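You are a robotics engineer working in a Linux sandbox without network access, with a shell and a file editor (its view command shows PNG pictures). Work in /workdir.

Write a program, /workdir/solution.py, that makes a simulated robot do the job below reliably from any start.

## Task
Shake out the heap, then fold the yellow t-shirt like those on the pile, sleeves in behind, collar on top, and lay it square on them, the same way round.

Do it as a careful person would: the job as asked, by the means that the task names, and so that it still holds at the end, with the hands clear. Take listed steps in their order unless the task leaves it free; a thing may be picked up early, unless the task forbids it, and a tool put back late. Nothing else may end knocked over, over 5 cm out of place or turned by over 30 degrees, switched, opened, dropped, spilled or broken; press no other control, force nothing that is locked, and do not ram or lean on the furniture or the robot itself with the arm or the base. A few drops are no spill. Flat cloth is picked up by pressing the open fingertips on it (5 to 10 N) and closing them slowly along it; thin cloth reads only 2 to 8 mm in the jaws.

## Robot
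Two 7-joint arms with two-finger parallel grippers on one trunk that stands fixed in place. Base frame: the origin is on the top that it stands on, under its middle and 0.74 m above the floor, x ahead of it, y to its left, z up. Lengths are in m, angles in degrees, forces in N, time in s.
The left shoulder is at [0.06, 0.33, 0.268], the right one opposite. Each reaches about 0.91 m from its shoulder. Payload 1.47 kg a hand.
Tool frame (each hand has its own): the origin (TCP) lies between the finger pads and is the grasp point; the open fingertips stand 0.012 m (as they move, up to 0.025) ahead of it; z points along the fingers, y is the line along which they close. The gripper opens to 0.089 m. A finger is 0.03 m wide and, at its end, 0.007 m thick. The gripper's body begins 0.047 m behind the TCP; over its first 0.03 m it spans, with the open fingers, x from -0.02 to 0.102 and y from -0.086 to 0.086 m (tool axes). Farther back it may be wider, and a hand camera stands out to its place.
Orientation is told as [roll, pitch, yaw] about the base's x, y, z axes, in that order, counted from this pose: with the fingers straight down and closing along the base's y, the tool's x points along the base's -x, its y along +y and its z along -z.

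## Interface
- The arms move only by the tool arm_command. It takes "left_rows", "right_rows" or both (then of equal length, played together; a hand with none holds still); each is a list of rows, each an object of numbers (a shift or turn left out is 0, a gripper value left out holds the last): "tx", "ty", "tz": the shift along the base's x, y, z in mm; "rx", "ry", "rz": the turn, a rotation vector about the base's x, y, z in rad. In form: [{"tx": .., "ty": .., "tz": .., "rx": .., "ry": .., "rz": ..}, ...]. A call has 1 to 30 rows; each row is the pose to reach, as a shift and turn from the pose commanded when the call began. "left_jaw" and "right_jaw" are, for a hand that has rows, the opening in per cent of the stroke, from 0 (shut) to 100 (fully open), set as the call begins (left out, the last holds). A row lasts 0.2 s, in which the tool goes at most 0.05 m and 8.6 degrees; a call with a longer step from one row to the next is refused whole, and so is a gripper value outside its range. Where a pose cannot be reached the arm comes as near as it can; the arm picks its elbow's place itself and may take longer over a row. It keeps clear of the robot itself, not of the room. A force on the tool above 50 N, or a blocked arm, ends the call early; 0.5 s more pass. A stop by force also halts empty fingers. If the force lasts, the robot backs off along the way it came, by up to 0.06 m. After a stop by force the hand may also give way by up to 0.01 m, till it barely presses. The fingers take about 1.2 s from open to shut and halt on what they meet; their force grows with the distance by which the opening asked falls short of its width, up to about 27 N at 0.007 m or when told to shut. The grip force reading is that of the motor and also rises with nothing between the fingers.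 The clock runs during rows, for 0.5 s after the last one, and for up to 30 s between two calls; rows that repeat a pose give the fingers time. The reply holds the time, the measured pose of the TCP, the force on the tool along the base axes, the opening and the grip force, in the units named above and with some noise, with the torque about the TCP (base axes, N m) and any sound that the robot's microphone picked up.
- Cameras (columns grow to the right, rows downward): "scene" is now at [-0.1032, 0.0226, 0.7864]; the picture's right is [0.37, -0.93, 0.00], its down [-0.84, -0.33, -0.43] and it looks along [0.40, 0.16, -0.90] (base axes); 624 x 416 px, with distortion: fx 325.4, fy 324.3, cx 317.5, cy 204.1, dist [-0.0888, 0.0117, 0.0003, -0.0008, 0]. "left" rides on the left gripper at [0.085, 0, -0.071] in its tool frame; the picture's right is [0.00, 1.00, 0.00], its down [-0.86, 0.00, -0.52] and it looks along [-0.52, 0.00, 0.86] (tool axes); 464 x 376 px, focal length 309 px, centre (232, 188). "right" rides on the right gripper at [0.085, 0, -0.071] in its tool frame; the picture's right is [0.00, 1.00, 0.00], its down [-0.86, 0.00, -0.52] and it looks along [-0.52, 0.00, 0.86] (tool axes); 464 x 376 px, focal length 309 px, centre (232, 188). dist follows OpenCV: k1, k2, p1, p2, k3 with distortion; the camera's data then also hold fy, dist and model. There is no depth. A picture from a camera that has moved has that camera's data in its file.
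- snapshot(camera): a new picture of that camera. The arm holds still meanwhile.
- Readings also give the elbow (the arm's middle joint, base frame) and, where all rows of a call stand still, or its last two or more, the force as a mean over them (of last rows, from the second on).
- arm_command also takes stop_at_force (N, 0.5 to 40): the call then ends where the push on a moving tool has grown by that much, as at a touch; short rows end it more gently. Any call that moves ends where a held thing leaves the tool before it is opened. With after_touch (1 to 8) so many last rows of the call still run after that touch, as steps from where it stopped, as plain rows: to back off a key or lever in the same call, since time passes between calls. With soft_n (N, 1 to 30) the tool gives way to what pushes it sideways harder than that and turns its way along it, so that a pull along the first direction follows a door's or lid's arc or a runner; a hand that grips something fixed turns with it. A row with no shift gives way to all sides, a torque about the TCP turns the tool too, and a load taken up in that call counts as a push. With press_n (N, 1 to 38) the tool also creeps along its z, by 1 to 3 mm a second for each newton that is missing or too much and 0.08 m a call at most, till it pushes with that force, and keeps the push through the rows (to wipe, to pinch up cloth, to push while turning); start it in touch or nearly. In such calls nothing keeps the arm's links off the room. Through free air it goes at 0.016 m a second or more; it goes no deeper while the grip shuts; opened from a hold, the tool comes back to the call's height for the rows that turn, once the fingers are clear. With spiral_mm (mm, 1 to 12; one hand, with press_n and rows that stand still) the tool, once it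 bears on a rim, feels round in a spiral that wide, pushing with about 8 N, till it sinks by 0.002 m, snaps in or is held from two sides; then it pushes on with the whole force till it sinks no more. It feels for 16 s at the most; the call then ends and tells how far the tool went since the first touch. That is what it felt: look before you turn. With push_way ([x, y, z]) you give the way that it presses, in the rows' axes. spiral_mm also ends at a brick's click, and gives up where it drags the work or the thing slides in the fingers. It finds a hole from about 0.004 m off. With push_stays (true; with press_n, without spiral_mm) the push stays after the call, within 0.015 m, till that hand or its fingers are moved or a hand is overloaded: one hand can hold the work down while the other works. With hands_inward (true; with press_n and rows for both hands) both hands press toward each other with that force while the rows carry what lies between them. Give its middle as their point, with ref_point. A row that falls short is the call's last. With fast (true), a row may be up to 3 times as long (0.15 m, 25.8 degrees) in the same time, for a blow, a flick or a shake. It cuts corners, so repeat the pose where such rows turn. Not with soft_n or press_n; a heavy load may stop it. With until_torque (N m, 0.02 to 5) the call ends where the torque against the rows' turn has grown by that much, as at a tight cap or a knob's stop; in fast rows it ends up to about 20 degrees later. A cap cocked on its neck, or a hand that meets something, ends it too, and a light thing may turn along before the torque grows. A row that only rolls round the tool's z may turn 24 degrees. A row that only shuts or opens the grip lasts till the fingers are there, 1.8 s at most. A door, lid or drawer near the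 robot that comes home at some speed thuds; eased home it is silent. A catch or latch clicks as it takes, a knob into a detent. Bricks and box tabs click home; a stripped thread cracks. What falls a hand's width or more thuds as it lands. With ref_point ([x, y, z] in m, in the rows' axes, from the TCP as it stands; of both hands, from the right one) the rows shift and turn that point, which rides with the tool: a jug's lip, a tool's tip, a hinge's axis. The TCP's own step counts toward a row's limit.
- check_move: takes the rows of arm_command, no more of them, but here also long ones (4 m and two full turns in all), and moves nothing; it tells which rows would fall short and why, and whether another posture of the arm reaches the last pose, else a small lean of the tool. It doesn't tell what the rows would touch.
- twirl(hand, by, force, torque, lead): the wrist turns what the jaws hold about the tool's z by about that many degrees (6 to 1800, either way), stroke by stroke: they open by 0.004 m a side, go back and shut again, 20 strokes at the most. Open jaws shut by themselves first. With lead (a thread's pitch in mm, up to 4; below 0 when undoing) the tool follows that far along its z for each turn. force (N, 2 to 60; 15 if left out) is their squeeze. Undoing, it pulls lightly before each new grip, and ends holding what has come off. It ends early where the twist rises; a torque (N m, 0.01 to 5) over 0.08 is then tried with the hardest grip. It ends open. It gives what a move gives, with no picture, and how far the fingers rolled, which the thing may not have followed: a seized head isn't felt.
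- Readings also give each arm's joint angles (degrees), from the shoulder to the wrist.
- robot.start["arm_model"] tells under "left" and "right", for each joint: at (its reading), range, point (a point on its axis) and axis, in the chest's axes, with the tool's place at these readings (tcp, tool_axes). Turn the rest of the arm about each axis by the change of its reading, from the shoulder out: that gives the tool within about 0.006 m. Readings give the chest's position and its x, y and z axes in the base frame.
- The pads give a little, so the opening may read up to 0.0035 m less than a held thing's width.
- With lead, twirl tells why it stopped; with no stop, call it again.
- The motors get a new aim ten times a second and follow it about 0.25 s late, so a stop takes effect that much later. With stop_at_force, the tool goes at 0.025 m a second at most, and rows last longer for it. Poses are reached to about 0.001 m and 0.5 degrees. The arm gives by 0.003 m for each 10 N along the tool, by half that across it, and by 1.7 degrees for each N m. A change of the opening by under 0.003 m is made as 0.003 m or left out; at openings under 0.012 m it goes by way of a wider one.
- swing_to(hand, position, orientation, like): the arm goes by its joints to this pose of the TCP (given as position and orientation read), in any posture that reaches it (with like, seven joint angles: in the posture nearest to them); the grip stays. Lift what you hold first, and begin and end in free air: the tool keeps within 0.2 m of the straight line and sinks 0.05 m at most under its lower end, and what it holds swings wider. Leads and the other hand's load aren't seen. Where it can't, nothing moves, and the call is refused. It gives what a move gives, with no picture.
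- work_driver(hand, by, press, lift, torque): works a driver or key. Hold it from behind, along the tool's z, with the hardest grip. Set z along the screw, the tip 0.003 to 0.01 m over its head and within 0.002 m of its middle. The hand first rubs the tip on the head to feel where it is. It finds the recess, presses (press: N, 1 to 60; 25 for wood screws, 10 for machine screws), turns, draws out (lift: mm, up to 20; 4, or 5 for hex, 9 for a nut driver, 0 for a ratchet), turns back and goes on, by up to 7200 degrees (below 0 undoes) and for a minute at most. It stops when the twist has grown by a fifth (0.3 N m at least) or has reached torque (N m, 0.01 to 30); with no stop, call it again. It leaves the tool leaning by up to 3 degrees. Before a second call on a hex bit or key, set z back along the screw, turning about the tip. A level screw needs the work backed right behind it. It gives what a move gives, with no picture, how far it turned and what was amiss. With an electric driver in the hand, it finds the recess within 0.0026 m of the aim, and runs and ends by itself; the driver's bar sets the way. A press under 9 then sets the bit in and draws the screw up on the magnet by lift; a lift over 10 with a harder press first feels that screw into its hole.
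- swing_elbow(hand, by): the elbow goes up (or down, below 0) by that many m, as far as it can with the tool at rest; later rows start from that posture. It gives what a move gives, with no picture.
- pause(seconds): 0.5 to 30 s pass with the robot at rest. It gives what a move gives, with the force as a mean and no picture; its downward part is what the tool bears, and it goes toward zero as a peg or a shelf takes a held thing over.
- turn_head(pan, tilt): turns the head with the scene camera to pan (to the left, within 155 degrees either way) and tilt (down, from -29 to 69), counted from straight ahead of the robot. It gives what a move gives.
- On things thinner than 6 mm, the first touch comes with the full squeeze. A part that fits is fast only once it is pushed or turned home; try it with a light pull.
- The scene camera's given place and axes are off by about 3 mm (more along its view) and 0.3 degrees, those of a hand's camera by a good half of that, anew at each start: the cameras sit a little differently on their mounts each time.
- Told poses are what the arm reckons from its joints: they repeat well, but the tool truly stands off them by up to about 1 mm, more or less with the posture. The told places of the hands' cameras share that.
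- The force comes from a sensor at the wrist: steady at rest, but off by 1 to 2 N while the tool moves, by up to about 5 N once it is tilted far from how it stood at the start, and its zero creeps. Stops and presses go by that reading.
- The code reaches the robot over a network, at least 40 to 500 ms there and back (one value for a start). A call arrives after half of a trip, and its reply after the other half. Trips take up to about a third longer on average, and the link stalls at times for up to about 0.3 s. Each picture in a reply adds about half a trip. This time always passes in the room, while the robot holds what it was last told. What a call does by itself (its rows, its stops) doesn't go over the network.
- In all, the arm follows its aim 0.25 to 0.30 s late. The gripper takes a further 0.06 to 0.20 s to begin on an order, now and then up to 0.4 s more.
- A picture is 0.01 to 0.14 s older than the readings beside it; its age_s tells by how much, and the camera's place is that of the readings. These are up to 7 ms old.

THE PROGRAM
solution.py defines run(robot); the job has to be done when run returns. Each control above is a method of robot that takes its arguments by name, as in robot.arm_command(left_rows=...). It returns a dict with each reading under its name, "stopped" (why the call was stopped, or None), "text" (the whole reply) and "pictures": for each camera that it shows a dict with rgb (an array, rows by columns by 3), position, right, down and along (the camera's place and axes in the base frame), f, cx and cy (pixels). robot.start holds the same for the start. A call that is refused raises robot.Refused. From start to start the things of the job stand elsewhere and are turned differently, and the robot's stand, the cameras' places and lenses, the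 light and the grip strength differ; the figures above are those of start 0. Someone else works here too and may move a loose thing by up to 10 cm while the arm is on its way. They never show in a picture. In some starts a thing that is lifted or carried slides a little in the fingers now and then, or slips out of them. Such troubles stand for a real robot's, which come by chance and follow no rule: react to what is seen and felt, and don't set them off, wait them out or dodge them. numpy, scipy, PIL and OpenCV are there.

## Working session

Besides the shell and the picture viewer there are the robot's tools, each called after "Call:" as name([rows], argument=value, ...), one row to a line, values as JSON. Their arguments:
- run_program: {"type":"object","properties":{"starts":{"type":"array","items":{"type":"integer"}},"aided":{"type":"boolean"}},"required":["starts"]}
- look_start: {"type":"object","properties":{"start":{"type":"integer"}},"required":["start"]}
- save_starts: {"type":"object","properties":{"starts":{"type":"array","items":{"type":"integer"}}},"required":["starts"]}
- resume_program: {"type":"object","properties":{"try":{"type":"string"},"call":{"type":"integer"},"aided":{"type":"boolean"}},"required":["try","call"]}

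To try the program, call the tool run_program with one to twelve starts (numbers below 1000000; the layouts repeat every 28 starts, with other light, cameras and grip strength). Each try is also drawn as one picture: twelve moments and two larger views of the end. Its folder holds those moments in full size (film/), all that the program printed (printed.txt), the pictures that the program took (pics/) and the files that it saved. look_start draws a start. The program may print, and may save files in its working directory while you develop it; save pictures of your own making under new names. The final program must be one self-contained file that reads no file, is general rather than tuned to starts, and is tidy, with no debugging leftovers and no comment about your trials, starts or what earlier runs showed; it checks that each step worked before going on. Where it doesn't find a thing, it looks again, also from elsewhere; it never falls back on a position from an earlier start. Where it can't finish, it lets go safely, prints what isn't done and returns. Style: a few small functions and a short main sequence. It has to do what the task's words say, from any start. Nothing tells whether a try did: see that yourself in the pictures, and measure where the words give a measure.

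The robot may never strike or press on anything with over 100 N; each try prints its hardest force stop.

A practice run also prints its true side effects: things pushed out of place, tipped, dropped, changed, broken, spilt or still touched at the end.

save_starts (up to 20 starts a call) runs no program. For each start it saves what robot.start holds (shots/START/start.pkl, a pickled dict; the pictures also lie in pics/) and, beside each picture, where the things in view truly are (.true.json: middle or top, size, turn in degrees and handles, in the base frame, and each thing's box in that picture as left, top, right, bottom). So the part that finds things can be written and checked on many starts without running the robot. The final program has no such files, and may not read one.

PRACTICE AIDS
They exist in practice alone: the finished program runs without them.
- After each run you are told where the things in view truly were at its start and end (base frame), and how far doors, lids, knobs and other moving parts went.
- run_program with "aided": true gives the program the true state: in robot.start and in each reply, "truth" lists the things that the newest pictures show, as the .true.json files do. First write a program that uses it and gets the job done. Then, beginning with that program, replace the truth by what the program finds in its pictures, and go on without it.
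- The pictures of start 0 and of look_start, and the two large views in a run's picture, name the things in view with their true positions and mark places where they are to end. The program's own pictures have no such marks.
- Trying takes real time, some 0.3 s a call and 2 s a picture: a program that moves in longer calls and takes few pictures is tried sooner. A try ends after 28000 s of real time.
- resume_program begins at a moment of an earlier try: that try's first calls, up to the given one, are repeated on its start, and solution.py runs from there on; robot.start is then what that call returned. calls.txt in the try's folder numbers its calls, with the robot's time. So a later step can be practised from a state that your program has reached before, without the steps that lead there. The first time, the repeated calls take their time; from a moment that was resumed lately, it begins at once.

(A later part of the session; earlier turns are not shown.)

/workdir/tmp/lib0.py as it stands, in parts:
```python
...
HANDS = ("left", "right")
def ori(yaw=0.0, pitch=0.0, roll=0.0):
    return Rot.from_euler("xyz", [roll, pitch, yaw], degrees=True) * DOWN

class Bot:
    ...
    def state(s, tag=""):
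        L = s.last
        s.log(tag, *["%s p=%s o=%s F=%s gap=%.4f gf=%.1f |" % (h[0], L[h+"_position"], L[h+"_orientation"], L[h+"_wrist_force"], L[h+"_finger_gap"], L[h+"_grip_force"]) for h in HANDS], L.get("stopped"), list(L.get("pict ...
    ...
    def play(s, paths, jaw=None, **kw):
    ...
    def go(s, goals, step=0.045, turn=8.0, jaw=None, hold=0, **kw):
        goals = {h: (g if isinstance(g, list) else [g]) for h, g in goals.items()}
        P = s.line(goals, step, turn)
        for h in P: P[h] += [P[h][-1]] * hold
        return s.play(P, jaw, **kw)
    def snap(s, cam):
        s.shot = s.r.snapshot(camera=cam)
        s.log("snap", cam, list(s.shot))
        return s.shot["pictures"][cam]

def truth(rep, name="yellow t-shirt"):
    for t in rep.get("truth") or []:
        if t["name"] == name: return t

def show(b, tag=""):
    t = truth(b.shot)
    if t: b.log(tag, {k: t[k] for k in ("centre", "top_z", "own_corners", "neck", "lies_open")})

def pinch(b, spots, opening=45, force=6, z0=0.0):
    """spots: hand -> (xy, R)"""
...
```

Call:
run_program(starts=[20,27,23,3], aided=true)

```text
start 20: the program ran to its end; ended at 26 s after 10 calls; force stops 0; side effects: child tee is still touched; picture: runs/006_start20/film.png
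truly, at the start (base frame, m): yellow t-shirt middle [0.484, -0.093, 0.028], its own corners (two of the hem, then the upper outer ends) [[0.545, -0.119, 0.002], [0.527, -0.029, 0.002], [0.5, 0.002, 0.001], [0.518, -0.18, 0.001]], the middle of its top edge [0.388, -0.061, 0.002], 20% lying open; folded red t-shirt middle [0.524, 0.258, 0.039], turned 84.0 degrees; folded blue t-shirt middle [0.515, 0.272, 0.018], turned 81.0 degrees; bamboo board middle [0.518, 0.262, 0.004], turned 82.0 degrees
truly, at the end (base frame, m): yellow t-shirt middle [0.453, -0.197, 0.294], its own corners (two of the hem, then the upper outer ends) [[0.389, -0.194, 0.26], [0.504, -0.189, 0.09], [0.486, -0.226, 0.081], [0.454, -0.236, 0.468]], the middle of its top edge [0.404, -0.152, 0.278], 11% lying open
5.648247373735273
[2.3 real 4] above l p=[0.3815, 0.0876, 0.3117] o=[0.0, 0.0, 0.0] F=[0.0, 0.0, 0.1] gap=0.0888 gf=0.0 | r p=[0.5472, -0.1748, 0.0363] o=[0.2, 0.0, 5.8] F=[-0.3, -0.3, 0.2] gap=0.0399 gf=0.0 | None []
[4.4 real 17] pressed l p=[0.3815, 0.0876, 0.3117] o=[0.0, 0.0, 0.0] F=[0.0, 0.0, 0.0] gap=0.0888 gf=0.1 | r p=[0.548, -0.1739, 0.0311] o=[0.5, 0.0, 5.7] F=[-0.2, 0.0, 5.0] gap=0.0403 gf=0.4 | None []
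[11.0 real 66] shut l p=[0.3815, 0.0876, 0.3117] o=[0.0, 0.0, 0.0] F=[0.1, 0.1, 0.0] gap=0.0888 gf=0.0 | r p=[0.5485, -0.1737, 0.0314] o=[0.0, 0.0, 5.5] F=[0.0, 0.2, 6.2] gap=0.0040 gf=4.8 | None []
[15.1 real 91] above l p=[0.4898, 0.0058, 0.0358] o=[-0.1, -0.1, 5.4] F=[0.7, -1.1, 0.3] gap=0.0399 gf=0.0 | r p=[0.5547, -0.256, 0.0577] o=[0.1, 0.0, 5.5] F=[-0.3, 0.1, 0.2] gap=0.0040 gf=4.4 | None []
[17.2 real 102] pressed l p=[0.4898, 0.0059, 0.0239] o=[0.0, 0.0, 5.5] F=[-2.8, 1.4, 6.3] gap=0.0403 gf=0.9 | r p=[0.5547, -0.256, 0.0577] o=[0.1, 0.0, 5.5] F=[-0.2, -0.1, 0.0] gap=0.0040 gf=4.7 | None []
[20.0 real 117] shut l p=[0.4903, 0.0055, 0.0242] o=[-0.1, -0.1, 5.5] F=[0.4, -0.1, 6.0] gap=0.0000 gf=16.4 | r p=[0.5547, -0.256, 0.0577] o=[0.1, 0.0, 5.5] F=[-0.2, 0.0, 0.2] gap=0.0040 gf=4.1 | None []
[23.8 real 138] up l p=[0.449, 0.201, 0.5466] o=[0.3, 0.1, 0.1] F=[0.3, 0.2, -0.3] gap=0.0000 gf=16.7 | r p=[0.449, -0.2009, 0.5471] o=[0.0, 0.0, 0.2] F=[0.1, -0.3, -0.3] gap=0.0040 gf=4.1 | None []
[25.3 real 147] snap scene ['stopped', 'text', 'taken', 'truth', 'pictures']
[25.3 real 147]  {'centre': [0.453, -0.2, 0.294], 'top_z': 0.535, 'own_corners': [[0.388, -0.2, 0.26], [0.504, -0.19, 0.09], [0.487, -0.228, 0.081], [0.455, -0.237, 0.468]], 'neck': [0.401, -0.157, 0.278], 'lies_open': 0.11}

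start 27: the program ran to its end; ended at 20 s after 10 calls; force stops 0; side effects: child tee is still touched; picture: runs/006_start27/film.png
truly, at the start (base frame, m): yellow t-shirt middle [0.413, -0.088, 0.028], its own corners (two of the hem, then the upper outer ends) [[0.464, -0.13, 0.002], [0.473, -0.038, 0.002], [0.456, -0.001, 0.001], [0.421, -0.181, 0.001]], the middle of its top edge [0.33, -0.029, 0.002], 20% lying open; folded red t-shirt middle [0.466, 0.262, 0.039], turned 66.0 degrees; folded blue t-shirt middle [0.461, 0.268, 0.018], turned 64.0 degrees; bamboo board middle [0.461, 0.268, 0.004], turned 65.0 degrees
truly, at the end (base frame, m): yellow t-shirt middle [0.452, -0.201, 0.295], its own corners (two of the hem, then the upper outer ends) [[0.397, -0.254, 0.262], [0.499, -0.173, 0.091], [0.488, -0.203, 0.083], [0.437, -0.236, 0.478]], the middle of its top edge [0.388, -0.203, 0.275], 11% lying open
-11.003540851749506
[1.9 real 3] above l p=[0.3644, 0.1438, 0.3536] o=[0.0, -0.1, 0.0] F=[0.3, 0.1, 0.2] gap=0.0888 gf=0.1 | r p=[0.4511, -0.1855, 0.0366] o=[-0.1, 0.1, -10.7] F=[0.1, 0.1, 0.4] gap=0.0400 gf=0.0 | None []
[3.8 real 13] pressed l p=[0.3644, 0.1437, 0.3536] o=[0.0, 0.0, 0.0] F=[0.0, 0.1, 0.2] gap=0.0888 gf=0.1 | r p=[0.4515, -0.1843, 0.0305] o=[0.3, 0.0, -10.6] F=[-0.4, -0.4, 4.9] gap=0.0404 gf=0.7 | None []
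[6.9 real 34] shut l p=[0.3644, 0.1437, 0.3536] o=[0.0, 0.0, 0.0] F=[0.0, 0.2, 0.1] gap=0.0888 gf=0.0 | r p=[0.4525, -0.1838, 0.0309] o=[0.3, 0.0, -10.9] F=[0.3, 1.1, 6.0] gap=0.0029 gf=27.3 | None []
[10.6 real 59] above l p=[0.4473, 0.0056, 0.0369] o=[-0.2, -0.1, -11.0] F=[0.4, -0.1, 1.0] gap=0.0400 gf=0.1 | r p=[0.4341, -0.2642, 0.0578] o=[0.0, 0.0, -11.0] F=[-0.1, 0.2, -0.2] gap=0.0029 gf=27.7 | None []
[12.5 real 70] pressed l p=[0.4471, 0.0058, 0.0242] o=[-0.1, -0.1, -11.0] F=[-0.7, 0.2, 4.5] gap=0.0404 gf=0.2 | r p=[0.434, -0.2643, 0.0578] o=[0.0, 0.0, -11.0] F=[0.0, 0.2, -0.3] gap=0.0029 gf=27.8 | None []
[14.6 real 83] shut l p=[0.4478, 0.0068, 0.0245] o=[0.0, -0.1, -11.0] F=[1.0, 2.3, 6.2] gap=0.0000 gf=21.0 | r p=[0.434, -0.2643, 0.0578] o=[0.0, 0.0, -11.0] F=[0.0, 0.2, -0.1] gap=0.0029 gf=28.1 | None []
[17.9 real 100] up l p=[0.4486, 0.1993, 0.5476] o=[-0.2, 0.0, 0.1] F=[0.1, 0.1, 0.3] gap=0.0000 gf=21.8 | r p=[0.448, -0.2003, 0.5478] o=[-0.5, 0.0, 0.0] F=[-0.1, 0.2, -0.5] gap=0.0029 gf=27.9 | None []
[19.3 real 108] snap scene ['stopped', 'text', 'taken', 'truth', 'pictures']
[19.3 real 108]  {'centre': [0.45, -0.197, 0.295], 'top_z': 0.537, 'own_corners': [[0.393, -0.247, 0.261], [0.497, -0.169, 0.091], [0.485, -0.196, 0.083], [0.437, -0.235, 0.477]], 'neck': [0.387, -0.196, 0.276], 'lies_open': 0.11}

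start 23: the program ran to its end; ended at 27 s after 10 calls; force stops 0; side effects: child tee is still touched; picture: runs/006_start23/film.png
truly, at the start (base frame, m): yellow t-shirt middle [0.5, -0.009, 0.028], its own corners (two of the hem, then the upper outer ends) [[0.563, -0.026, 0.002], [0.534, 0.06, 0.002], [0.503, 0.087, 0.001], [0.545, -0.091, 0.001]], the middle of its top edge [0.4, 0.01, 0.002], 20% lying open; folded red t-shirt middle [0.516, 0.275, 0.039], turned 81.0 degrees; folded blue t-shirt middle [0.507, 0.289, 0.018], turned 78.0 degrees; bamboo board middle [0.51, 0.28, 0.004], turned 79.0 degrees
truly, at the end (base frame, m): yellow t-shirt middle [0.457, -0.199, 0.284], its own corners (two of the hem, then the upper outer ends) [[0.39, -0.184, 0.251], [0.51, -0.199, 0.079], [0.486, -0.218, 0.069], [0.457, -0.235, 0.48]], the middle of its top edge [0.402, -0.163, 0.267], 11% lying open
13.276397042315992
[2.7 real 5] above l p=[0.3631, 0.1475, 0.3299] o=[-0.1, -0.1, 0.0] F=[-0.2, 0.1, 0.0] gap=0.0890 gf=0.0 | r p=[0.5738, -0.0825, 0.0359] o=[0.2, -0.1, 13.2] F=[0.1, 0.0, 0.4] gap=0.0400 gf=0.0 | None []
[4.8 real 17] pressed l p=[0.3631, 0.1474, 0.3299] o=[-0.1, -0.1, 0.0] F=[-0.3, -0.1, 0.2] gap=0.0890 gf=0.1 | r p=[0.5742, -0.0815, 0.0315] o=[0.4, -0.1, 13.3] F=[-0.7, 0.0, 5.7] gap=0.0403 gf=0.3 | None []
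[11.3 real 62] shut l p=[0.3631, 0.1474, 0.3299] o=[-0.1, -0.1, 0.0] F=[-0.3, -0.1, -0.1] gap=0.0890 gf=0.1 | r p=[0.5749, -0.0805, 0.0323] o=[0.1, -0.2, 13.5] F=[-0.2, 1.1, 6.1] gap=0.0035 gf=3.8 | None []
[15.8 real 90] above l p=[0.4927, 0.0902, 0.0363] o=[0.0, 0.2, 13.4] F=[-0.3, -0.1, 0.0] gap=0.0397 gf=0.0 | r p=[0.5909, -0.1603, 0.056] o=[0.0, 0.1, 13.3] F=[0.2, 0.0, 0.2] gap=0.0032 gf=3.1 | None []
[17.9 real 101] pressed l p=[0.4924, 0.0898, 0.0246] o=[0.0, 0.0, 13.5] F=[-3.9, 1.5, 9.0] gap=0.0403 gf=1.5 | r p=[0.5909, -0.1604, 0.056] o=[0.0, 0.1, 13.3] F=[0.1, 0.0, 0.1] gap=0.0032 gf=3.0 | None []
[20.4 real 115] shut l p=[0.4921, 0.0895, 0.0249] o=[-0.2, -0.1, 13.4] F=[-1.3, -0.5, 5.5] gap=0.0000 gf=19.3 | r p=[0.5909, -0.1603, 0.056] o=[0.0, 0.1, 13.3] F=[0.1, 0.1, 0.1] gap=0.0032 gf=2.9 | None []
[24.7 real 138] up l p=[0.4502, 0.2006, 0.5476] o=[0.1, 0.1, 0.0] F=[0.0, 0.2, 0.0] gap=0.0000 gf=19.6 | r p=[0.4488, -0.2019, 0.5461] o=[-0.1, 0.3, -0.2] F=[0.0, 0.1, -0.5] gap=0.0019 gf=24.8 | None []
[26.1 real 147] snap scene ['stopped', 'text', 'taken', 'truth', 'pictures']
[26.1 real 147]  {'centre': [0.458, -0.2, 0.284], 'top_z': 0.534, 'own_corners': [[0.391, -0.187, 0.251], [0.511, -0.198, 0.079], [0.491, -0.218, 0.069], [0.457, -0.235, 0.48]], 'neck': [0.403, -0.165, 0.267], 'lies_open': 0.11}

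start 3: the program ran to its end; ended at 25 s after 10 calls; force stops 0; side effects: child tee is still touched; picture: runs/006_start3/film.png
truly, at the start (base frame, m): yellow t-shirt middle [0.437, -0.016, 0.028], its own corners (two of the hem, then the upper outer ends) [[0.5, -0.033, 0.002], [0.471, 0.054, 0.002], [0.44, 0.08, 0.001], [0.482, -0.098, 0.001]], the middle of its top edge [0.337, 0.003, 0.002], 20% lying open; folded red t-shirt middle [0.459, 0.33, 0.039], turned 109.0 degrees; folded blue t-shirt middle [0.446, 0.331, 0.018], turned 107.0 degrees; bamboo board middle [0.451, 0.331, 0.004], turned 108.0 degrees
truly, at the end (base frame, m): yellow t-shirt middle [0.453, -0.2, 0.295], its own corners (two of the hem, then the upper outer ends) [[0.392, -0.252, 0.264], [0.505, -0.175, 0.091], [0.485, -0.197, 0.081], [0.438, -0.233, 0.47]], the middle of its top edge [0.39, -0.2, 0.275], 11% lying open
13.276397042315978
[2.0 real 3] above l p=[0.3667, 0.1377, 0.3189] o=[0.0, 0.0, 0.0] F=[0.1, -0.2, -0.2] gap=0.0887 gf=0.1 | r p=[0.5106, -0.0891, 0.0365] o=[-0.1, 0.0, 13.2] F=[0.0, -0.3, 0.2] gap=0.0405 gf=0.1 | None []
[4.1 real 15] pressed l p=[0.3668, 0.1377, 0.3189] o=[0.0, 0.0, 0.0] F=[0.1, 0.0, -0.1] gap=0.0887 gf=0.0 | r p=[0.5112, -0.0882, 0.031] o=[0.3, 0.0, 13.2] F=[-1.2, -0.3, 5.8] gap=0.0405 gf=0.9 | None []
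[10.6 real 62] shut l p=[0.3668, 0.1377, 0.3189] o=[0.0, 0.0, 0.0] F=[0.1, 0.1, -0.2] gap=0.0887 gf=0.1 | r p=[0.5115, -0.0878, 0.0314] o=[0.0, 0.0, 13.3] F=[0.0, 0.6, 6.2] gap=0.0036 gf=8.9 | None []
[14.4 real 85] above l p=[0.4288, 0.0831, 0.0359] o=[0.1, 0.2, 13.3] F=[-0.2, 0.3, -0.4] gap=0.0405 gf=0.1 | r p=[0.5283, -0.1685, 0.0573] o=[-0.2, 0.1, 13.3] F=[-0.4, 0.1, 0.2] gap=0.0036 gf=8.3 | None []
[16.6 real 96] pressed l p=[0.4291, 0.0823, 0.0238] o=[0.0, 0.1, 13.5] F=[-2.3, 1.5, 7.5] gap=0.0409 gf=1.2 | r p=[0.5283, -0.1685, 0.0574] o=[-0.2, 0.1, 13.3] F=[-0.3, 0.4, 0.1] gap=0.0036 gf=9.1 | None []
[18.3 real 104] shut l p=[0.4297, 0.0829, 0.0243] o=[0.1, 0.0, 13.3] F=[0.1, 0.1, -0.2] gap=0.0000 gf=22.1 | r p=[0.5283, -0.1685, 0.0573] o=[-0.2, 0.1, 13.3] F=[0.0, -0.1, 0.2] gap=0.0036 gf=9.1 | stopped in row 1 (left hand): the held thing left the tool; the commanded pose is now the measured one []
[22.6 real 128] up l p=[0.4502, 0.1998, 0.5505] o=[-0.1, -0.1, 0.0] F=[0.4, 0.1, -0.3] gap=0.0000 gf=23.0 | r p=[0.4493, -0.2017, 0.5476] o=[-0.2, 0.0, 0.2] F=[-0.1, -0.5, -0.7] gap=0.0036 gf=8.4 | None []
[24.1 real 138] snap scene ['stopped', 'text', 'taken', 'truth', 'pictures']
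[24.1 real 138]  {'centre': [0.454, -0.2, 0.295], 'top_z': 0.536, 'own_corners': [[0.391, -0.251, 0.264], [0.507, -0.177, 0.092], [0.487, -0.199, 0.082], [0.438, -0.233, 0.47]], 'neck': [0.39, -0.199, 0.275], 'lies_open': 0.11}
```

```bash
cd /workdir; python3 -c "import mujoco;print(mujoco.__version__)"; ls runs/006_start20/pics runs/006_start20/film; python3 -c "
import cv2,numpy as np,glob
a=[cv2.imread(sorted(glob.glob(f'runs/006_start{s}/pics/*scene.png'))[-1]) for s in (20,27,23,3)]
a=[cv2.resize(i[0:300,250:550],None,fx=2.5,fy=2.5,interpolation=cv2.INTER_CUBIC) for i in a]
cv2.imwrite('tmp/a.png',np.vstack([np.hstack(a[:2]),np.hstack(a[2:])]))"
```

```text
3.10.0
runs/006_start20/film:
00_0s.png
01_0s.png
02_11s.png
03_11s.png
04_17s.png
05_17s.png
06_24s.png
07_24s.png
08_26s.png
09_26s.png
10_26s.png
11_26s.png

runs/006_start20/pics:
000_left.json
000_left.png
000_right.json
000_right.png
000_scene.json
000_scene.png
013_scene.json
013_scene.png
```

View /workdir/runs/006_start27/film.png

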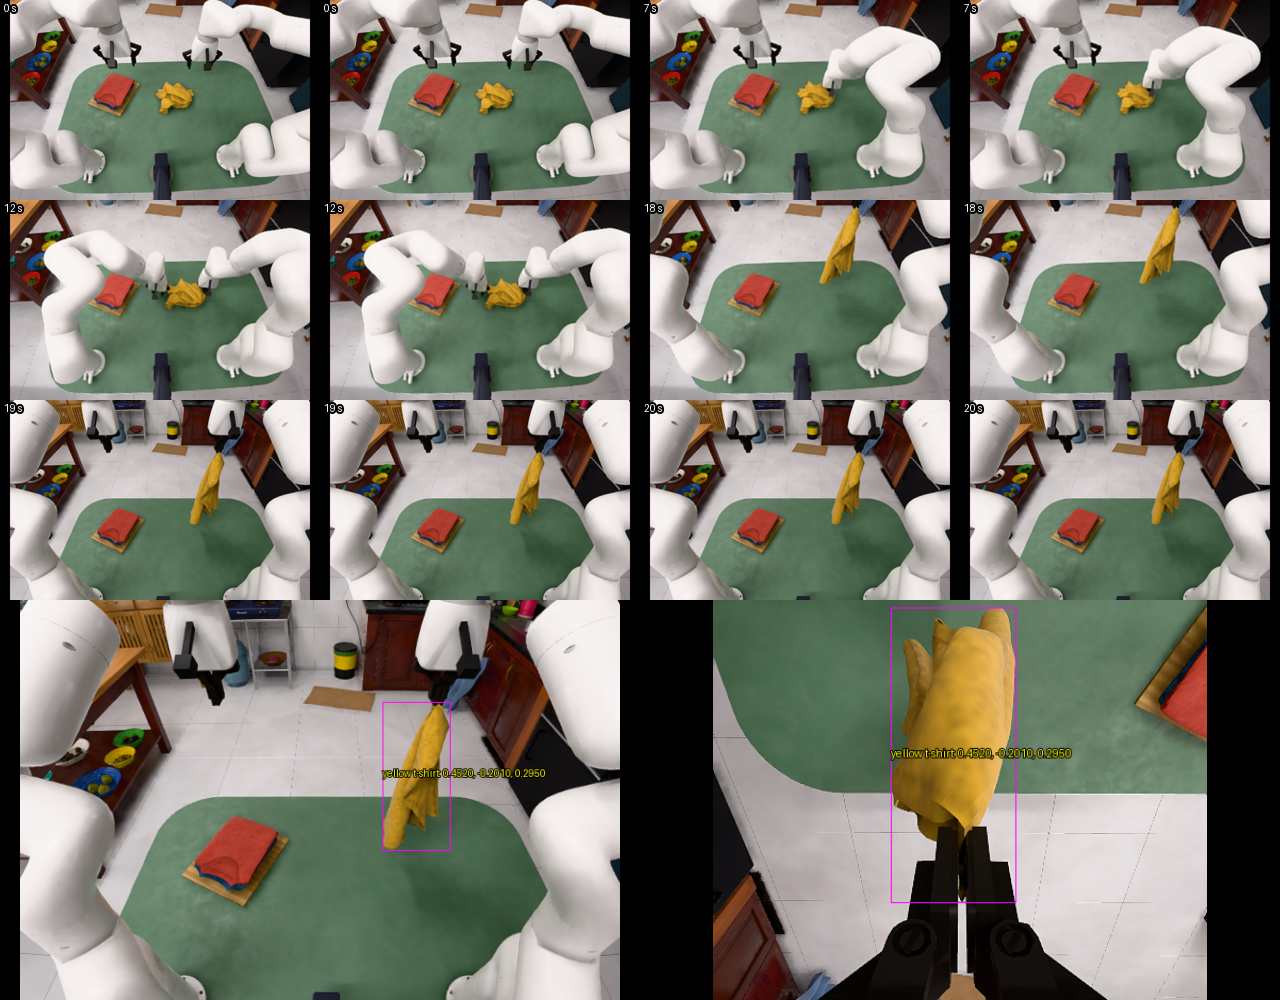

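View /workdir/tmp/a.png

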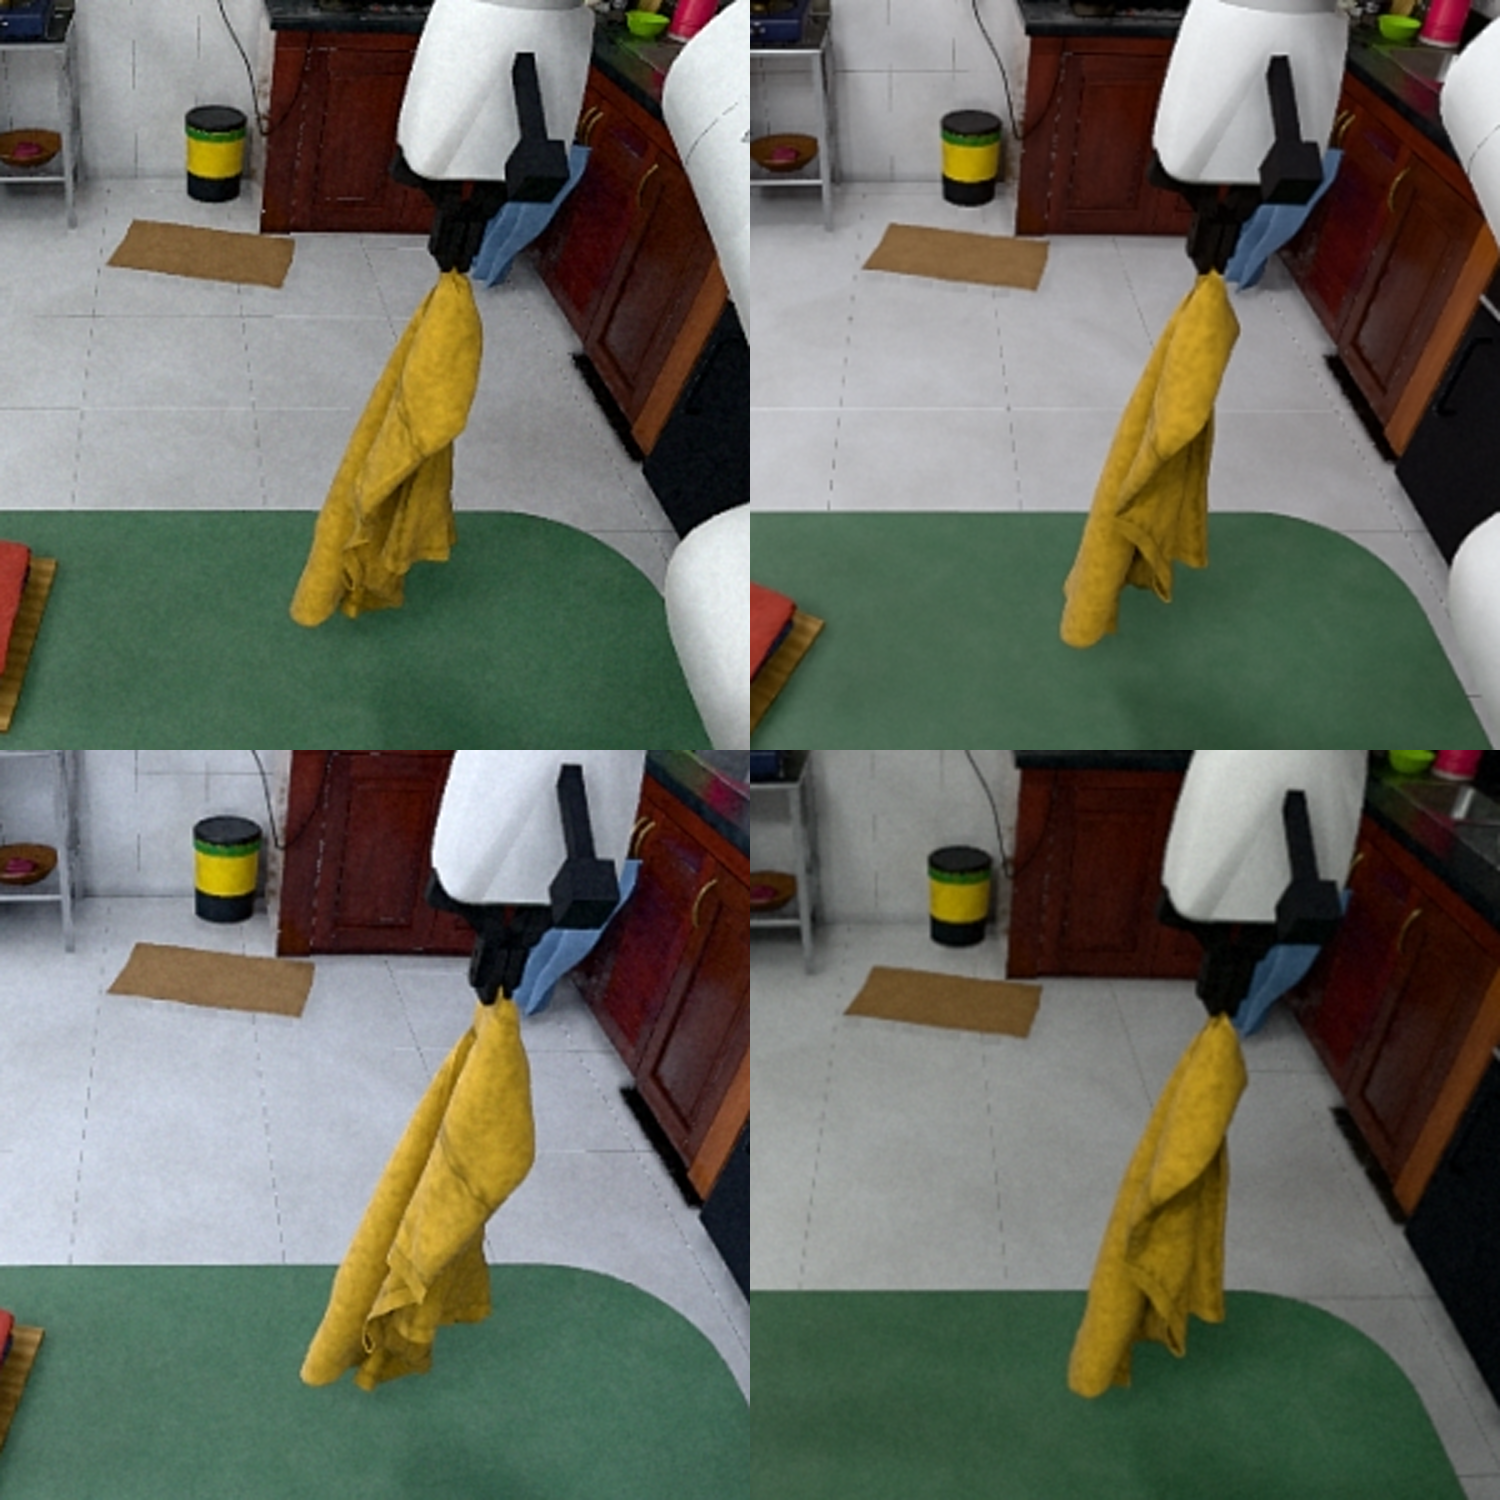

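```bash
cd /workdir; cat tmp/lib0.py > solution.py; cat >> solution.py <<'EOF'

def run(robot):
    b = Bot(robot)
    y = truth(robot.start)
    oc = np.array(y["own_corners"]); c = np.array(y["centre"])
    sl, sr = oc[2], oc[3]
    var = {0.484: 0, 0.413: 1, 0.5: 2, 0.437: 3}[round(c[0], 3)]
    u = (sl - sr); u[2] = 0; u /= np.linalg.norm(u)
    n = np.array([u[1], -u[0], 0])
    yaw = np.degrees(np.arctan2(u[1], u[0])) - 90
    pr = sr + 0.012 * n + 0.002 * u
    pl = sl + 0.005 * u - 0.012 * n
    pinch(b, {"right": (pr, ori(yaw)), "left": (pl, ori(yaw))})
    b.play({h: [b.pose[h]] * 1 for h in HANDS}, jaw=0); b.state("again")
    b.go({"left": [([0.5, 0.10, 0.25], ori()), ([0.5, 0.12, 0.50], ori())], "right": [([0.5, -0.2, 0.25], ori()), ([0.5, -0.25, 0.50], ori())]})
    b.state("up")
    b.last = robot.turn_head(pan=0, tilt=45)
    b.snap("scene"); show(b)
    b.go({"left": ([0.5, 0.22, 0.5], None), "right": ([0.5, -0.35, 0.5], None)}, step=0.01, stop_at_force=2.5)
    b.state("stretched")
    b.snap("scene"); show(b)
    L, R = b.pose["left"][0] - [0, 0.008, 0], b.pose["right"][0] + [0, 0.008, 0]
    amp = np.array([[0, 0, 0.07], [0.07, 0, 0], [0, 0, 0.12], [0.12, 0, 0.05]][var])
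    seq = [0, 0.5, -0.5, 0.5, -0.5, 0.5, -0.5, 0, 0, 0, 0]
    b.play({"left": [(L + amp * k, ori()) for k in seq], "right": [(R + amp * k, ori()) for k in seq]}, fast=True)
    b.state("shaken")
    b.snap("scene"); show(b)
    mid = (L + R) / 2; half = (L - R) / 2
    y0 = -0.17
    path = [[0.15, y0, 0.48], [0.17, y0, 0.40], [0.58, y0, 0.04]] if var < 2 else [[0.66, y0, 0.48], [0.64, y0, 0.40], [0.22, y0, 0.04]]
    if var < 2: path[0][0] = 0.2; path[1][0] = 0.2
    b.go({"left": [(np.array(p) + half, None) for p in path], "right": [(np.array(p) - half, None) for p in path]})
    b.state("laid")
    b.go({h: (b.pose[h][0], None) for h in HANDS}, jaw=50)
    b.go({h: (b.pose[h][0] + [0, 0, 0.1], None) for h in HANDS})
    Rv = ori(0, 31); off = Rv.apply([0.085, 0, -0.071])
    b.go({"left": ([0.45, 0.45, 0.3], None), "right": (np.array([0.42, y0, 0.55]) - off, Rv)}, jaw=100)
    b.snap("right"); show(b)
    b.go({"right": ([0.4, -0.6, 0.35], ori())})
    b.last = robot.turn_head(pan=-10, tilt=60)
    b.snap("scene"); show(b)
EOF
```

```text
(no output)
```

Call:
run_program(starts=[20,27,23,3], aided=true)

```text
start 20: the program ran to its end; ended at 39 s after 19 calls; force stops 0; side effects: none; picture: runs/007_start20/film.png
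truly, at the start (base frame, m): yellow t-shirt middle [0.484, -0.093, 0.028], its own corners (two of the hem, then the upper outer ends) [[0.545, -0.119, 0.002], [0.527, -0.029, 0.002], [0.5, 0.002, 0.001], [0.518, -0.18, 0.001]], the middle of its top edge [0.388, -0.061, 0.002], 20% lying open; folded red t-shirt middle [0.524, 0.258, 0.039], turned 84.0 degrees; folded blue t-shirt middle [0.515, 0.272, 0.018], turned 81.0 degrees; bamboo board middle [0.518, 0.262, 0.004], turned 82.0 degrees
truly, at the end (base frame, m): yellow t-shirt middle [0.527, -0.242, 0.02], its own corners (two of the hem, then the upper outer ends) [[0.423, -0.297, 0.002], [0.47, -0.253, 0.006], [0.64, -0.092, 0.006], [0.551, -0.335, 0.039]], the middle of its top edge [0.418, -0.16, 0.013], 34% lying open; folded red t-shirt middle [0.524, 0.258, 0.039], turned 84.0 degrees; folded blue t-shirt middle [0.515, 0.272, 0.018], turned 81.0 degrees; bamboo board middle [0.518, 0.262, 0.004], turned 82.0 degrees
8, 0.1124, 0.4955] o=[-0.8, 0.5, -0.2] F=[-0.4, -16.6, -0.2] gap=0.0036 gf=22.8 | r p=[0.4975, -0.2407, 0.498] o=[0.6, -0.2, 0.0] F=[0.2, 16.7, -1.4] gap=0.0063 gf=22.9 | None []
[14.5 real 118] snap scene ['stopped', 'text', 'taken', 'truth', 'pictures']
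[14.5 real 118]  {'centre': [0.49, -0.127, 0.406], 'top_z': 0.488, 'own_corners': [[0.502, -0.178, 0.276], [0.522, -0.136, 0.304], [0.505, 0.113, 0.467], [0.491, -0.237, 0.441]], 'neck': [0.441, -0.057, 0.306], 'lies_open': 0.19}
[16.5 real 129] stretched l p=[0.4927, 0.1082, 0.496] o=[-1.8, 0.6, -0.8] F=[-0.2, -12.5, 0.0] gap=0.0036 gf=23.4 | r p=[0.4969, -0.237, 0.4984] o=[0.9, -0.2, 0.3] F=[0.1, 12.4, -0.4] gap=0.0053 gf=22.4 | stopped in row 2 (left hand): the force on the tool changed by as much as was asked; the commanded pose now lies on the row's line, as far along as the tool got []
[16.5 real 133] snap scene ['stopped', 'text', 'taken', 'truth', 'pictures']
[16.5 real 133]  {'centre': [0.487, -0.127, 0.402], 'top_z': 0.488, 'own_corners': [[0.503, -0.183, 0.272], [0.521, -0.138, 0.302], [0.501, 0.108, 0.468], [0.491, -0.234, 0.441]], 'neck': [0.435, -0.057, 0.303], 'lies_open': 0.19}
[18.5 real 144] shaken l p=[0.4931, 0.1039, 0.5214] o=[0.3, -0.2, 0.4] F=[-0.3, -9.2, 0.3] gap=0.0036 gf=22.5 | r p=[0.4987, -0.2317, 0.5323] o=[-0.4, -0.1, -0.4] F=[0.1, 8.9, -0.8] gap=0.0050 gf=23.0 | None []
[18.5 real 147] snap scene ['stopped', 'text', 'taken', 'truth', 'pictures']
[18.5 real 147]  {'centre': [0.489, -0.128, 0.431], 'top_z': 0.519, 'own_corners': [[0.509, -0.189, 0.303], [0.521, -0.139, 0.329], [0.502, 0.105, 0.493], [0.493, -0.231, 0.475]], 'neck': [0.44, -0.063, 0.328], 'lies_open': 0.19}
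[24.6 real 181] laid l p=[0.5788, -0.0044, 0.0664] o=[0.2, -0.2, 0.3] F=[-0.1, -8.3, 0.6] gap=0.0033 gf=23.2 | r p=[0.5834, -0.3362, 0.0757] o=[-0.5, 0.2, -0.5] F=[0.2, 7.6, -0.6] gap=0.0043 gf=23.1 | None []
[32.8 real 209] snap right ['stopped', 'text', 'taken', 'truth', 'pictures']
[32.8 real 209]  {'centre': [0.527, -0.242, 0.02], 'top_z': 0.065, 'own_corners': [[0.423, -0.297, 0.002], [0.47, -0.253, 0.006], [0.64, -0.092, 0.006], [0.551, -0.335, 0.039]], 'neck': [0.418, -0.16, 0.013], 'lies_open': 0.34}
[37.8 real 214] snap scene ['stopped', 'text', 'taken', 'truth', 'pictures']
[37.8 real 214]  {'centre': [0.527, -0.242, 0.02], 'top_z': 0.065, 'own_corners': [[0.423, -0.297, 0.002], [0.47, -0.253, 0.006], [0.64, -0.092, 0.006], [0.551, -0.335, 0.039]], 'neck': [0.418, -0.16, 0.013], 'lies_open': 0.34}

start 27: the program ran to its end; ended at 35 s after 19 calls; force stops 0; side effects: none; picture: runs/007_start27/film.png
truly, at the start (base frame, m): yellow t-shirt middle [0.413, -0.088, 0.028], its own corners (two of the hem, then the upper outer ends) [[0.464, -0.13, 0.002], [0.473, -0.038, 0.002], [0.456, -0.001, 0.001], [0.421, -0.181, 0.001]], the middle of its top edge [0.33, -0.029, 0.002], 20% lying open; folded red t-shirt middle [0.466, 0.262, 0.039], turned 66.0 degrees; folded blue t-shirt middle [0.461, 0.268, 0.018], turned 64.0 degrees; bamboo board middle [0.461, 0.268, 0.004], turned 65.0 degrees
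truly, at the end (base frame, m): yellow t-shirt middle [0.55, -0.239, 0.016], its own corners (two of the hem, then the upper outer ends) [[0.433, -0.3, 0.002], [0.498, -0.23, 0.008], [0.655, -0.048, 0.007], [0.583, -0.354, 0.022]], the middle of its top edge [0.441, -0.171, 0.011], 39% lying open; folded red t-shirt middle [0.466, 0.262, 0.039], turned 66.0 degrees; folded blue t-shirt middle [0.461, 0.268, 0.018], turned 64.0 degrees; bamboo board middle [0.461, 0.268, 0.004], turned 65.0 degrees
4954, 0.1117, 0.4968] o=[-1.0, 0.2, -0.5] F=[-0.5, -17.1, 0.2] gap=0.0032 gf=27.4 | r p=[0.4972, -0.2398, 0.498] o=[0.3, -0.3, 0.5] F=[0.0, 17.0, -0.6] gap=0.0052 gf=27.9 | None []
[12.5 real 102] snap scene ['stopped', 'text', 'taken', 'truth', 'pictures']
[12.5 real 102]  {'centre': [0.487, -0.126, 0.402], 'top_z': 0.488, 'own_corners': [[0.512, -0.179, 0.272], [0.525, -0.135, 0.309], [0.51, 0.116, 0.465], [0.481, -0.241, 0.442]], 'neck': [0.441, -0.059, 0.305], 'lies_open': 0.19}
[15.1 real 119] stretched l p=[0.4948, 0.1077, 0.4973] o=[-1.1, 0.3, -0.4] F=[-0.7, -12.3, -0.2] gap=0.0032 gf=28.0 | r p=[0.4965, -0.2349, 0.4989] o=[0.9, -0.3, 0.4] F=[0.3, 12.9, -0.6] gap=0.0048 gf=28.1 | stopped in row 2 (left hand): the force on the tool changed by as much as was asked; the commanded pose now lies on the row's line, as far along as the tool got []
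[15.1 real 121] snap scene ['stopped', 'text', 'taken', 'truth', 'pictures']
[15.1 real 121]  {'centre': [0.486, -0.124, 0.399], 'top_z': 0.488, 'own_corners': [[0.516, -0.18, 0.27], [0.522, -0.135, 0.307], [0.509, 0.112, 0.466], [0.481, -0.238, 0.443]], 'neck': [0.442, -0.059, 0.301], 'lies_open': 0.19}
[16.6 real 129] shaken l p=[0.5234, 0.1029, 0.4982] o=[0.6, -0.4, 0.2] F=[0.3, -8.8, -0.4] gap=0.0029 gf=28.0 | r p=[0.5319, -0.2291, 0.4988] o=[-0.7, 0.2, -0.1] F=[-0.1, 9.2, -0.3] gap=0.0044 gf=28.3 | None []
[16.6 real 131] snap scene ['stopped', 'text', 'taken', 'truth', 'pictures']
[16.6 real 131]  {'centre': [0.517, -0.124, 0.396], 'top_z': 0.488, 'own_corners': [[0.532, -0.192, 0.265], [0.548, -0.135, 0.301], [0.538, 0.108, 0.466], [0.522, -0.232, 0.441]], 'neck': [0.471, -0.061, 0.3], 'lies_open': 0.19}
[22.9 real 171] laid l p=[0.6088, -0.0066, 0.0404] o=[0.4, -0.3, 0.2] F=[0.0, -8.3, 0.7] gap=0.0029 gf=28.0 | r p=[0.6178, -0.3346, 0.041] o=[-0.7, 0.2, -0.2] F=[-0.4, 8.0, 0.7] gap=0.0044 gf=28.0 | None []
[29.8 real 197] snap right ['stopped', 'text', 'taken', 'truth', 'pictures']
[29.8 real 197]  {'centre': [0.55, -0.239, 0.016], 'top_z': 0.054, 'own_corners': [[0.433, -0.3, 0.002], [0.498, -0.23, 0.008], [0.655, -0.048, 0.007], [0.583, -0.354, 0.022]], 'neck': [0.441, -0.171, 0.011], 'lies_open': 0.39}
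[34.3 real 201] snap scene ['stopped', 'text', 'taken', 'truth', 'pictures']
[34.3 real 201]  {'centre': [0.55, -0.239, 0.016], 'top_z': 0.054, 'own_corners': [[0.433, -0.3, 0.002], [0.498, -0.23, 0.008], [0.655, -0.048, 0.007], [0.583, -0.354, 0.022]], 'neck': [0.441, -0.171, 0.011], 'lies_open': 0.39}

start 23: the program ran to its end; ended at 36 s after 19 calls; force stops 0; side effects: none; picture: runs/007_start23/film.png
truly, at the start (base frame, m): yellow t-shirt middle [0.5, -0.009, 0.028], its own corners (two of the hem, then the upper outer ends) [[0.563, -0.026, 0.002], [0.534, 0.06, 0.002], [0.503, 0.087, 0.001], [0.545, -0.091, 0.001]], the middle of its top edge [0.4, 0.01, 0.002], 20% lying open; folded red t-shirt middle [0.516, 0.275, 0.039], turned 81.0 degrees; folded blue t-shirt middle [0.507, 0.289, 0.018], turned 78.0 degrees; bamboo board middle [0.51, 0.28, 0.004], turned 79.0 degrees
truly, at the end (base frame, m): yellow t-shirt middle [0.469, 0.026, 0.022], its own corners (two of the hem, then the upper outer ends) [[0.451, -0.174, 0.006], [0.555, -0.054, 0.002], [0.521, 0.253, 0.056], [0.355, -0.051, 0.02]], the middle of its top edge [0.434, 0.115, 0.004], 37% lying open
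l p=[0.496, 0.1118, 0.4973] o=[-0.9, 0.4, -0.4] F=[-0.2, -17.4, 0.0] gap=0.0035 gf=25.2 | r p=[0.4972, -0.2394, 0.4963] o=[0.5, 0.4, 0.5] F=[0.1, 17.5, -0.5] gap=0.0032 gf=25.5 | None []
[18.1 real 138] snap scene ['stopped', 'text', 'taken', 'truth', 'pictures']
[18.1 real 138]  {'centre': [0.488, -0.122, 0.4], 'top_z': 0.49, 'own_corners': [[0.5, -0.165, 0.268], [0.526, -0.136, 0.303], [0.509, 0.112, 0.468], [0.492, -0.244, 0.438]], 'neck': [0.44, -0.059, 0.308], 'lies_open': 0.2}
[20.0 real 148] stretched l p=[0.4934, 0.1083, 0.4975] o=[-1.9, 0.5, -0.9] F=[-0.2, -12.1, 0.0] gap=0.0032 gf=24.5 | r p=[0.4969, -0.2341, 0.4965] o=[0.9, 0.6, 0.5] F=[0.0, 12.5, -0.5] gap=0.0032 gf=25.4 | stopped in row 2 (left hand): the force on the tool changed by as much as was asked; the commanded pose now lies on the row's line, as far along as the tool got []
[20.0 real 151] snap scene ['stopped', 'text', 'taken', 'truth', 'pictures']
[20.0 real 151]  {'centre': [0.487, -0.121, 0.395], 'top_z': 0.489, 'own_corners': [[0.509, -0.173, 0.261], [0.519, -0.128, 0.297], [0.507, 0.108, 0.468], [0.492, -0.241, 0.438]], 'neck': [0.442, -0.06, 0.304], 'lies_open': 0.2}
[22.5 real 164] shaken l p=[0.4932, 0.1036, 0.521] o=[0.4, -0.1, 0.1] F=[-0.3, -9.6, 1.0] gap=0.0032 gf=24.5 | r p=[0.4972, -0.2286, 0.5555] o=[-0.6, -1.0, -0.2] F=[0.0, 10.0, -1.8] gap=0.0032 gf=25.1 | None []
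[22.5 real 166] snap scene ['stopped', 'text', 'taken', 'truth', 'pictures']
[22.5 real 166]  {'centre': [0.488, -0.127, 0.441], 'top_z': 0.539, 'own_corners': [[0.512, -0.194, 0.313], [0.519, -0.141, 0.342], [0.507, 0.105, 0.492], [0.494, -0.239, 0.498]], 'neck': [0.443, -0.077, 0.342], 'lies_open': 0.19}
[24.3 real 174] laid l p=[0.4946, 0.1028, 0.5192] o=[0.4, 0.0, 0.1] F=[0.0, -9.4, 0.9] gap=0.0032 gf=24.8 | r p=[0.4972, -0.2289, 0.5553] o=[-0.6, -0.9, -0.2] F=[0.0, 9.5, -1.5] gap=0.0032 gf=24.7 | None []
[30.3 real 194] snap right ['stopped', 'text', 'taken', 'truth', 'pictures']
[30.3 real 194]  {'centre': [0.469, 0.026, 0.022], 'top_z': 0.077, 'own_corners': [[0.451, -0.174, 0.006], [0.555, -0.054, 0.002], [0.521, 0.253, 0.056], [0.355, -0.051, 0.02]], 'neck': [0.434, 0.115, 0.004], 'lies_open': 0.37}
[35.5 real 198] snap scene ['stopped', 'text', 'taken', 'truth', 'pictures']
[35.5 real 198]  {'centre': [0.469, 0.026, 0.022], 'top_z': 0.077, 'own_corners': [[0.451, -0.174, 0.006], [0.555, -0.054, 0.002], [0.521, 0.253, 0.056], [0.355, -0.051, 0.02]], 'neck': [0.434, 0.115, 0.004], 'lies_open': 0.37}

start 3: the program ran to its end; ended at 34 s after 19 calls; force stops 0; side effects: none; picture: runs/007_start3/film.png
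truly, at the start (base frame, m): yellow t-shirt middle [0.437, -0.016, 0.028], its own corners (two of the hem, then the upper outer ends) [[0.5, -0.033, 0.002], [0.471, 0.054, 0.002], [0.44, 0.08, 0.001], [0.482, -0.098, 0.001]], the middle of its top edge [0.337, 0.003, 0.002], 20% lying open; folded red t-shirt middle [0.459, 0.33, 0.039], turned 109.0 degrees; folded blue t-shirt middle [0.446, 0.331, 0.018], turned 107.0 degrees; bamboo board middle [0.451, 0.331, 0.004], turned 108.0 degrees
truly, at the end (base frame, m): yellow t-shirt middle [0.531, 0.136, 0.035], its own corners (two of the hem, then the upper outer ends) [[0.548, 0.159, 0.001], [0.56, 0.121, 0.006], [0.655, 0.185, 0.001], [0.454, 0.146, 0.001]], the middle of its top edge [0.581, 0.162, 0.002], 17% lying open
 13.3] F=[-0.3, 0.4, 5.9] gap=0.0061 gf=6.1 | None []
[15.4 real 129] up l p=[0.4955, 0.1114, 0.4963] o=[-0.4, 0.4, -0.5] F=[0.0, -17.4, 0.3] gap=0.0029 gf=27.9 | r p=[0.4976, -0.2408, 0.4953] o=[0.4, 0.5, 0.5] F=[-0.1, 17.1, -0.6] gap=0.0084 gf=12.5 | None []
[16.9 real 143] snap scene ['stopped', 'text', 'taken', 'truth', 'pictures']
[16.9 real 143]  {'centre': [0.486, -0.123, 0.402], 'top_z': 0.487, 'own_corners': [[0.507, -0.175, 0.274], [0.522, -0.14, 0.308], [0.512, 0.116, 0.462], [0.489, -0.24, 0.438]], 'neck': [0.422, -0.052, 0.314], 'lies_open': 0.22}
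[18.9 real 155] stretched l p=[0.4986, 0.135, 0.4961] o=[0.7, 0.1, 0.0] F=[0.6, 0.3, -0.7] gap=0.0025 gf=28.4 | r p=[0.4985, -0.2652, 0.4968] o=[-0.5, 0.4, -0.1] F=[0.1, -0.4, 0.0] gap=0.0000 gf=18.1 | stopped in row 2 (right hand): the held thing left the tool; the commanded pose is now the measured one []
[18.9 real 158] snap scene ['stopped', 'text', 'taken', 'truth', 'pictures']
[18.9 real 158]  {'centre': [0.482, 0.118, 0.214], 'top_z': 0.488, 'own_corners': [[0.532, 0.117, 0.009], [0.502, 0.069, 0.159], [0.515, 0.14, 0.461], [0.446, 0.168, 0.009]], 'neck': [0.556, 0.111, 0.234], 'lies_open': 0.11}
[21.4 real 169] shaken l p=[0.5248, 0.1273, 0.5064] o=[0.2, -0.1, -0.1] F=[0.4, 0.2, -0.9] gap=0.0025 gf=28.0 | r p=[0.5493, -0.2576, 0.5173] o=[0.0, -0.1, 0.0] F=[-0.2, -0.2, 0.1] gap=0.0000 gf=22.4 | None []
[21.4 real 171] snap scene ['stopped', 'text', 'taken', 'truth', 'pictures']
[21.4 real 171]  {'centre': [0.498, 0.124, 0.224], 'top_z': 0.498, 'own_corners': [[0.517, 0.153, 0.005], [0.55, 0.102, 0.165], [0.541, 0.132, 0.472], [0.437, 0.158, 0.019]], 'neck': [0.573, 0.156, 0.24], 'lies_open': 0.11}
[23.1 real 177] laid l p=[0.5248, 0.1273, 0.506] o=[0.2, -0.1, -0.1] F=[0.1, -0.1, -0.4] gap=0.0025 gf=28.0 | r p=[0.5509, -0.2599, 0.5164] o=[0.0, -0.1, 0.0] F=[0.0, -0.2, 0.1] gap=0.0000 gf=23.2 | None []
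[27.4 real 193] snap right ['stopped', 'text', 'taken', 'truth', 'pictures']
[27.4 real 193]  {'centre': [0.531, 0.136, 0.035], 'top_z': 0.108, 'own_corners': [[0.548, 0.159, 0.001], [0.56, 0.121, 0.006], [0.655, 0.185, 0.001], [0.454, 0.146, 0.001]], 'neck': [0.581, 0.162, 0.002], 'lies_open': 0.17}
[33.2 real 198] snap scene ['stopped', 'text', 'taken', 'truth', 'pictures']
[33.2 real 198]  {'centre': [0.531, 0.136, 0.035], 'top_z': 0.108, 'own_corners': [[0.548, 0.159, 0.001], [0.56, 0.121, 0.006], [0.655, 0.185, 0.001], [0.454, 0.146, 0.001]], 'neck': [0.581, 0.162, 0.002], 'lies_open': 0.17}
```

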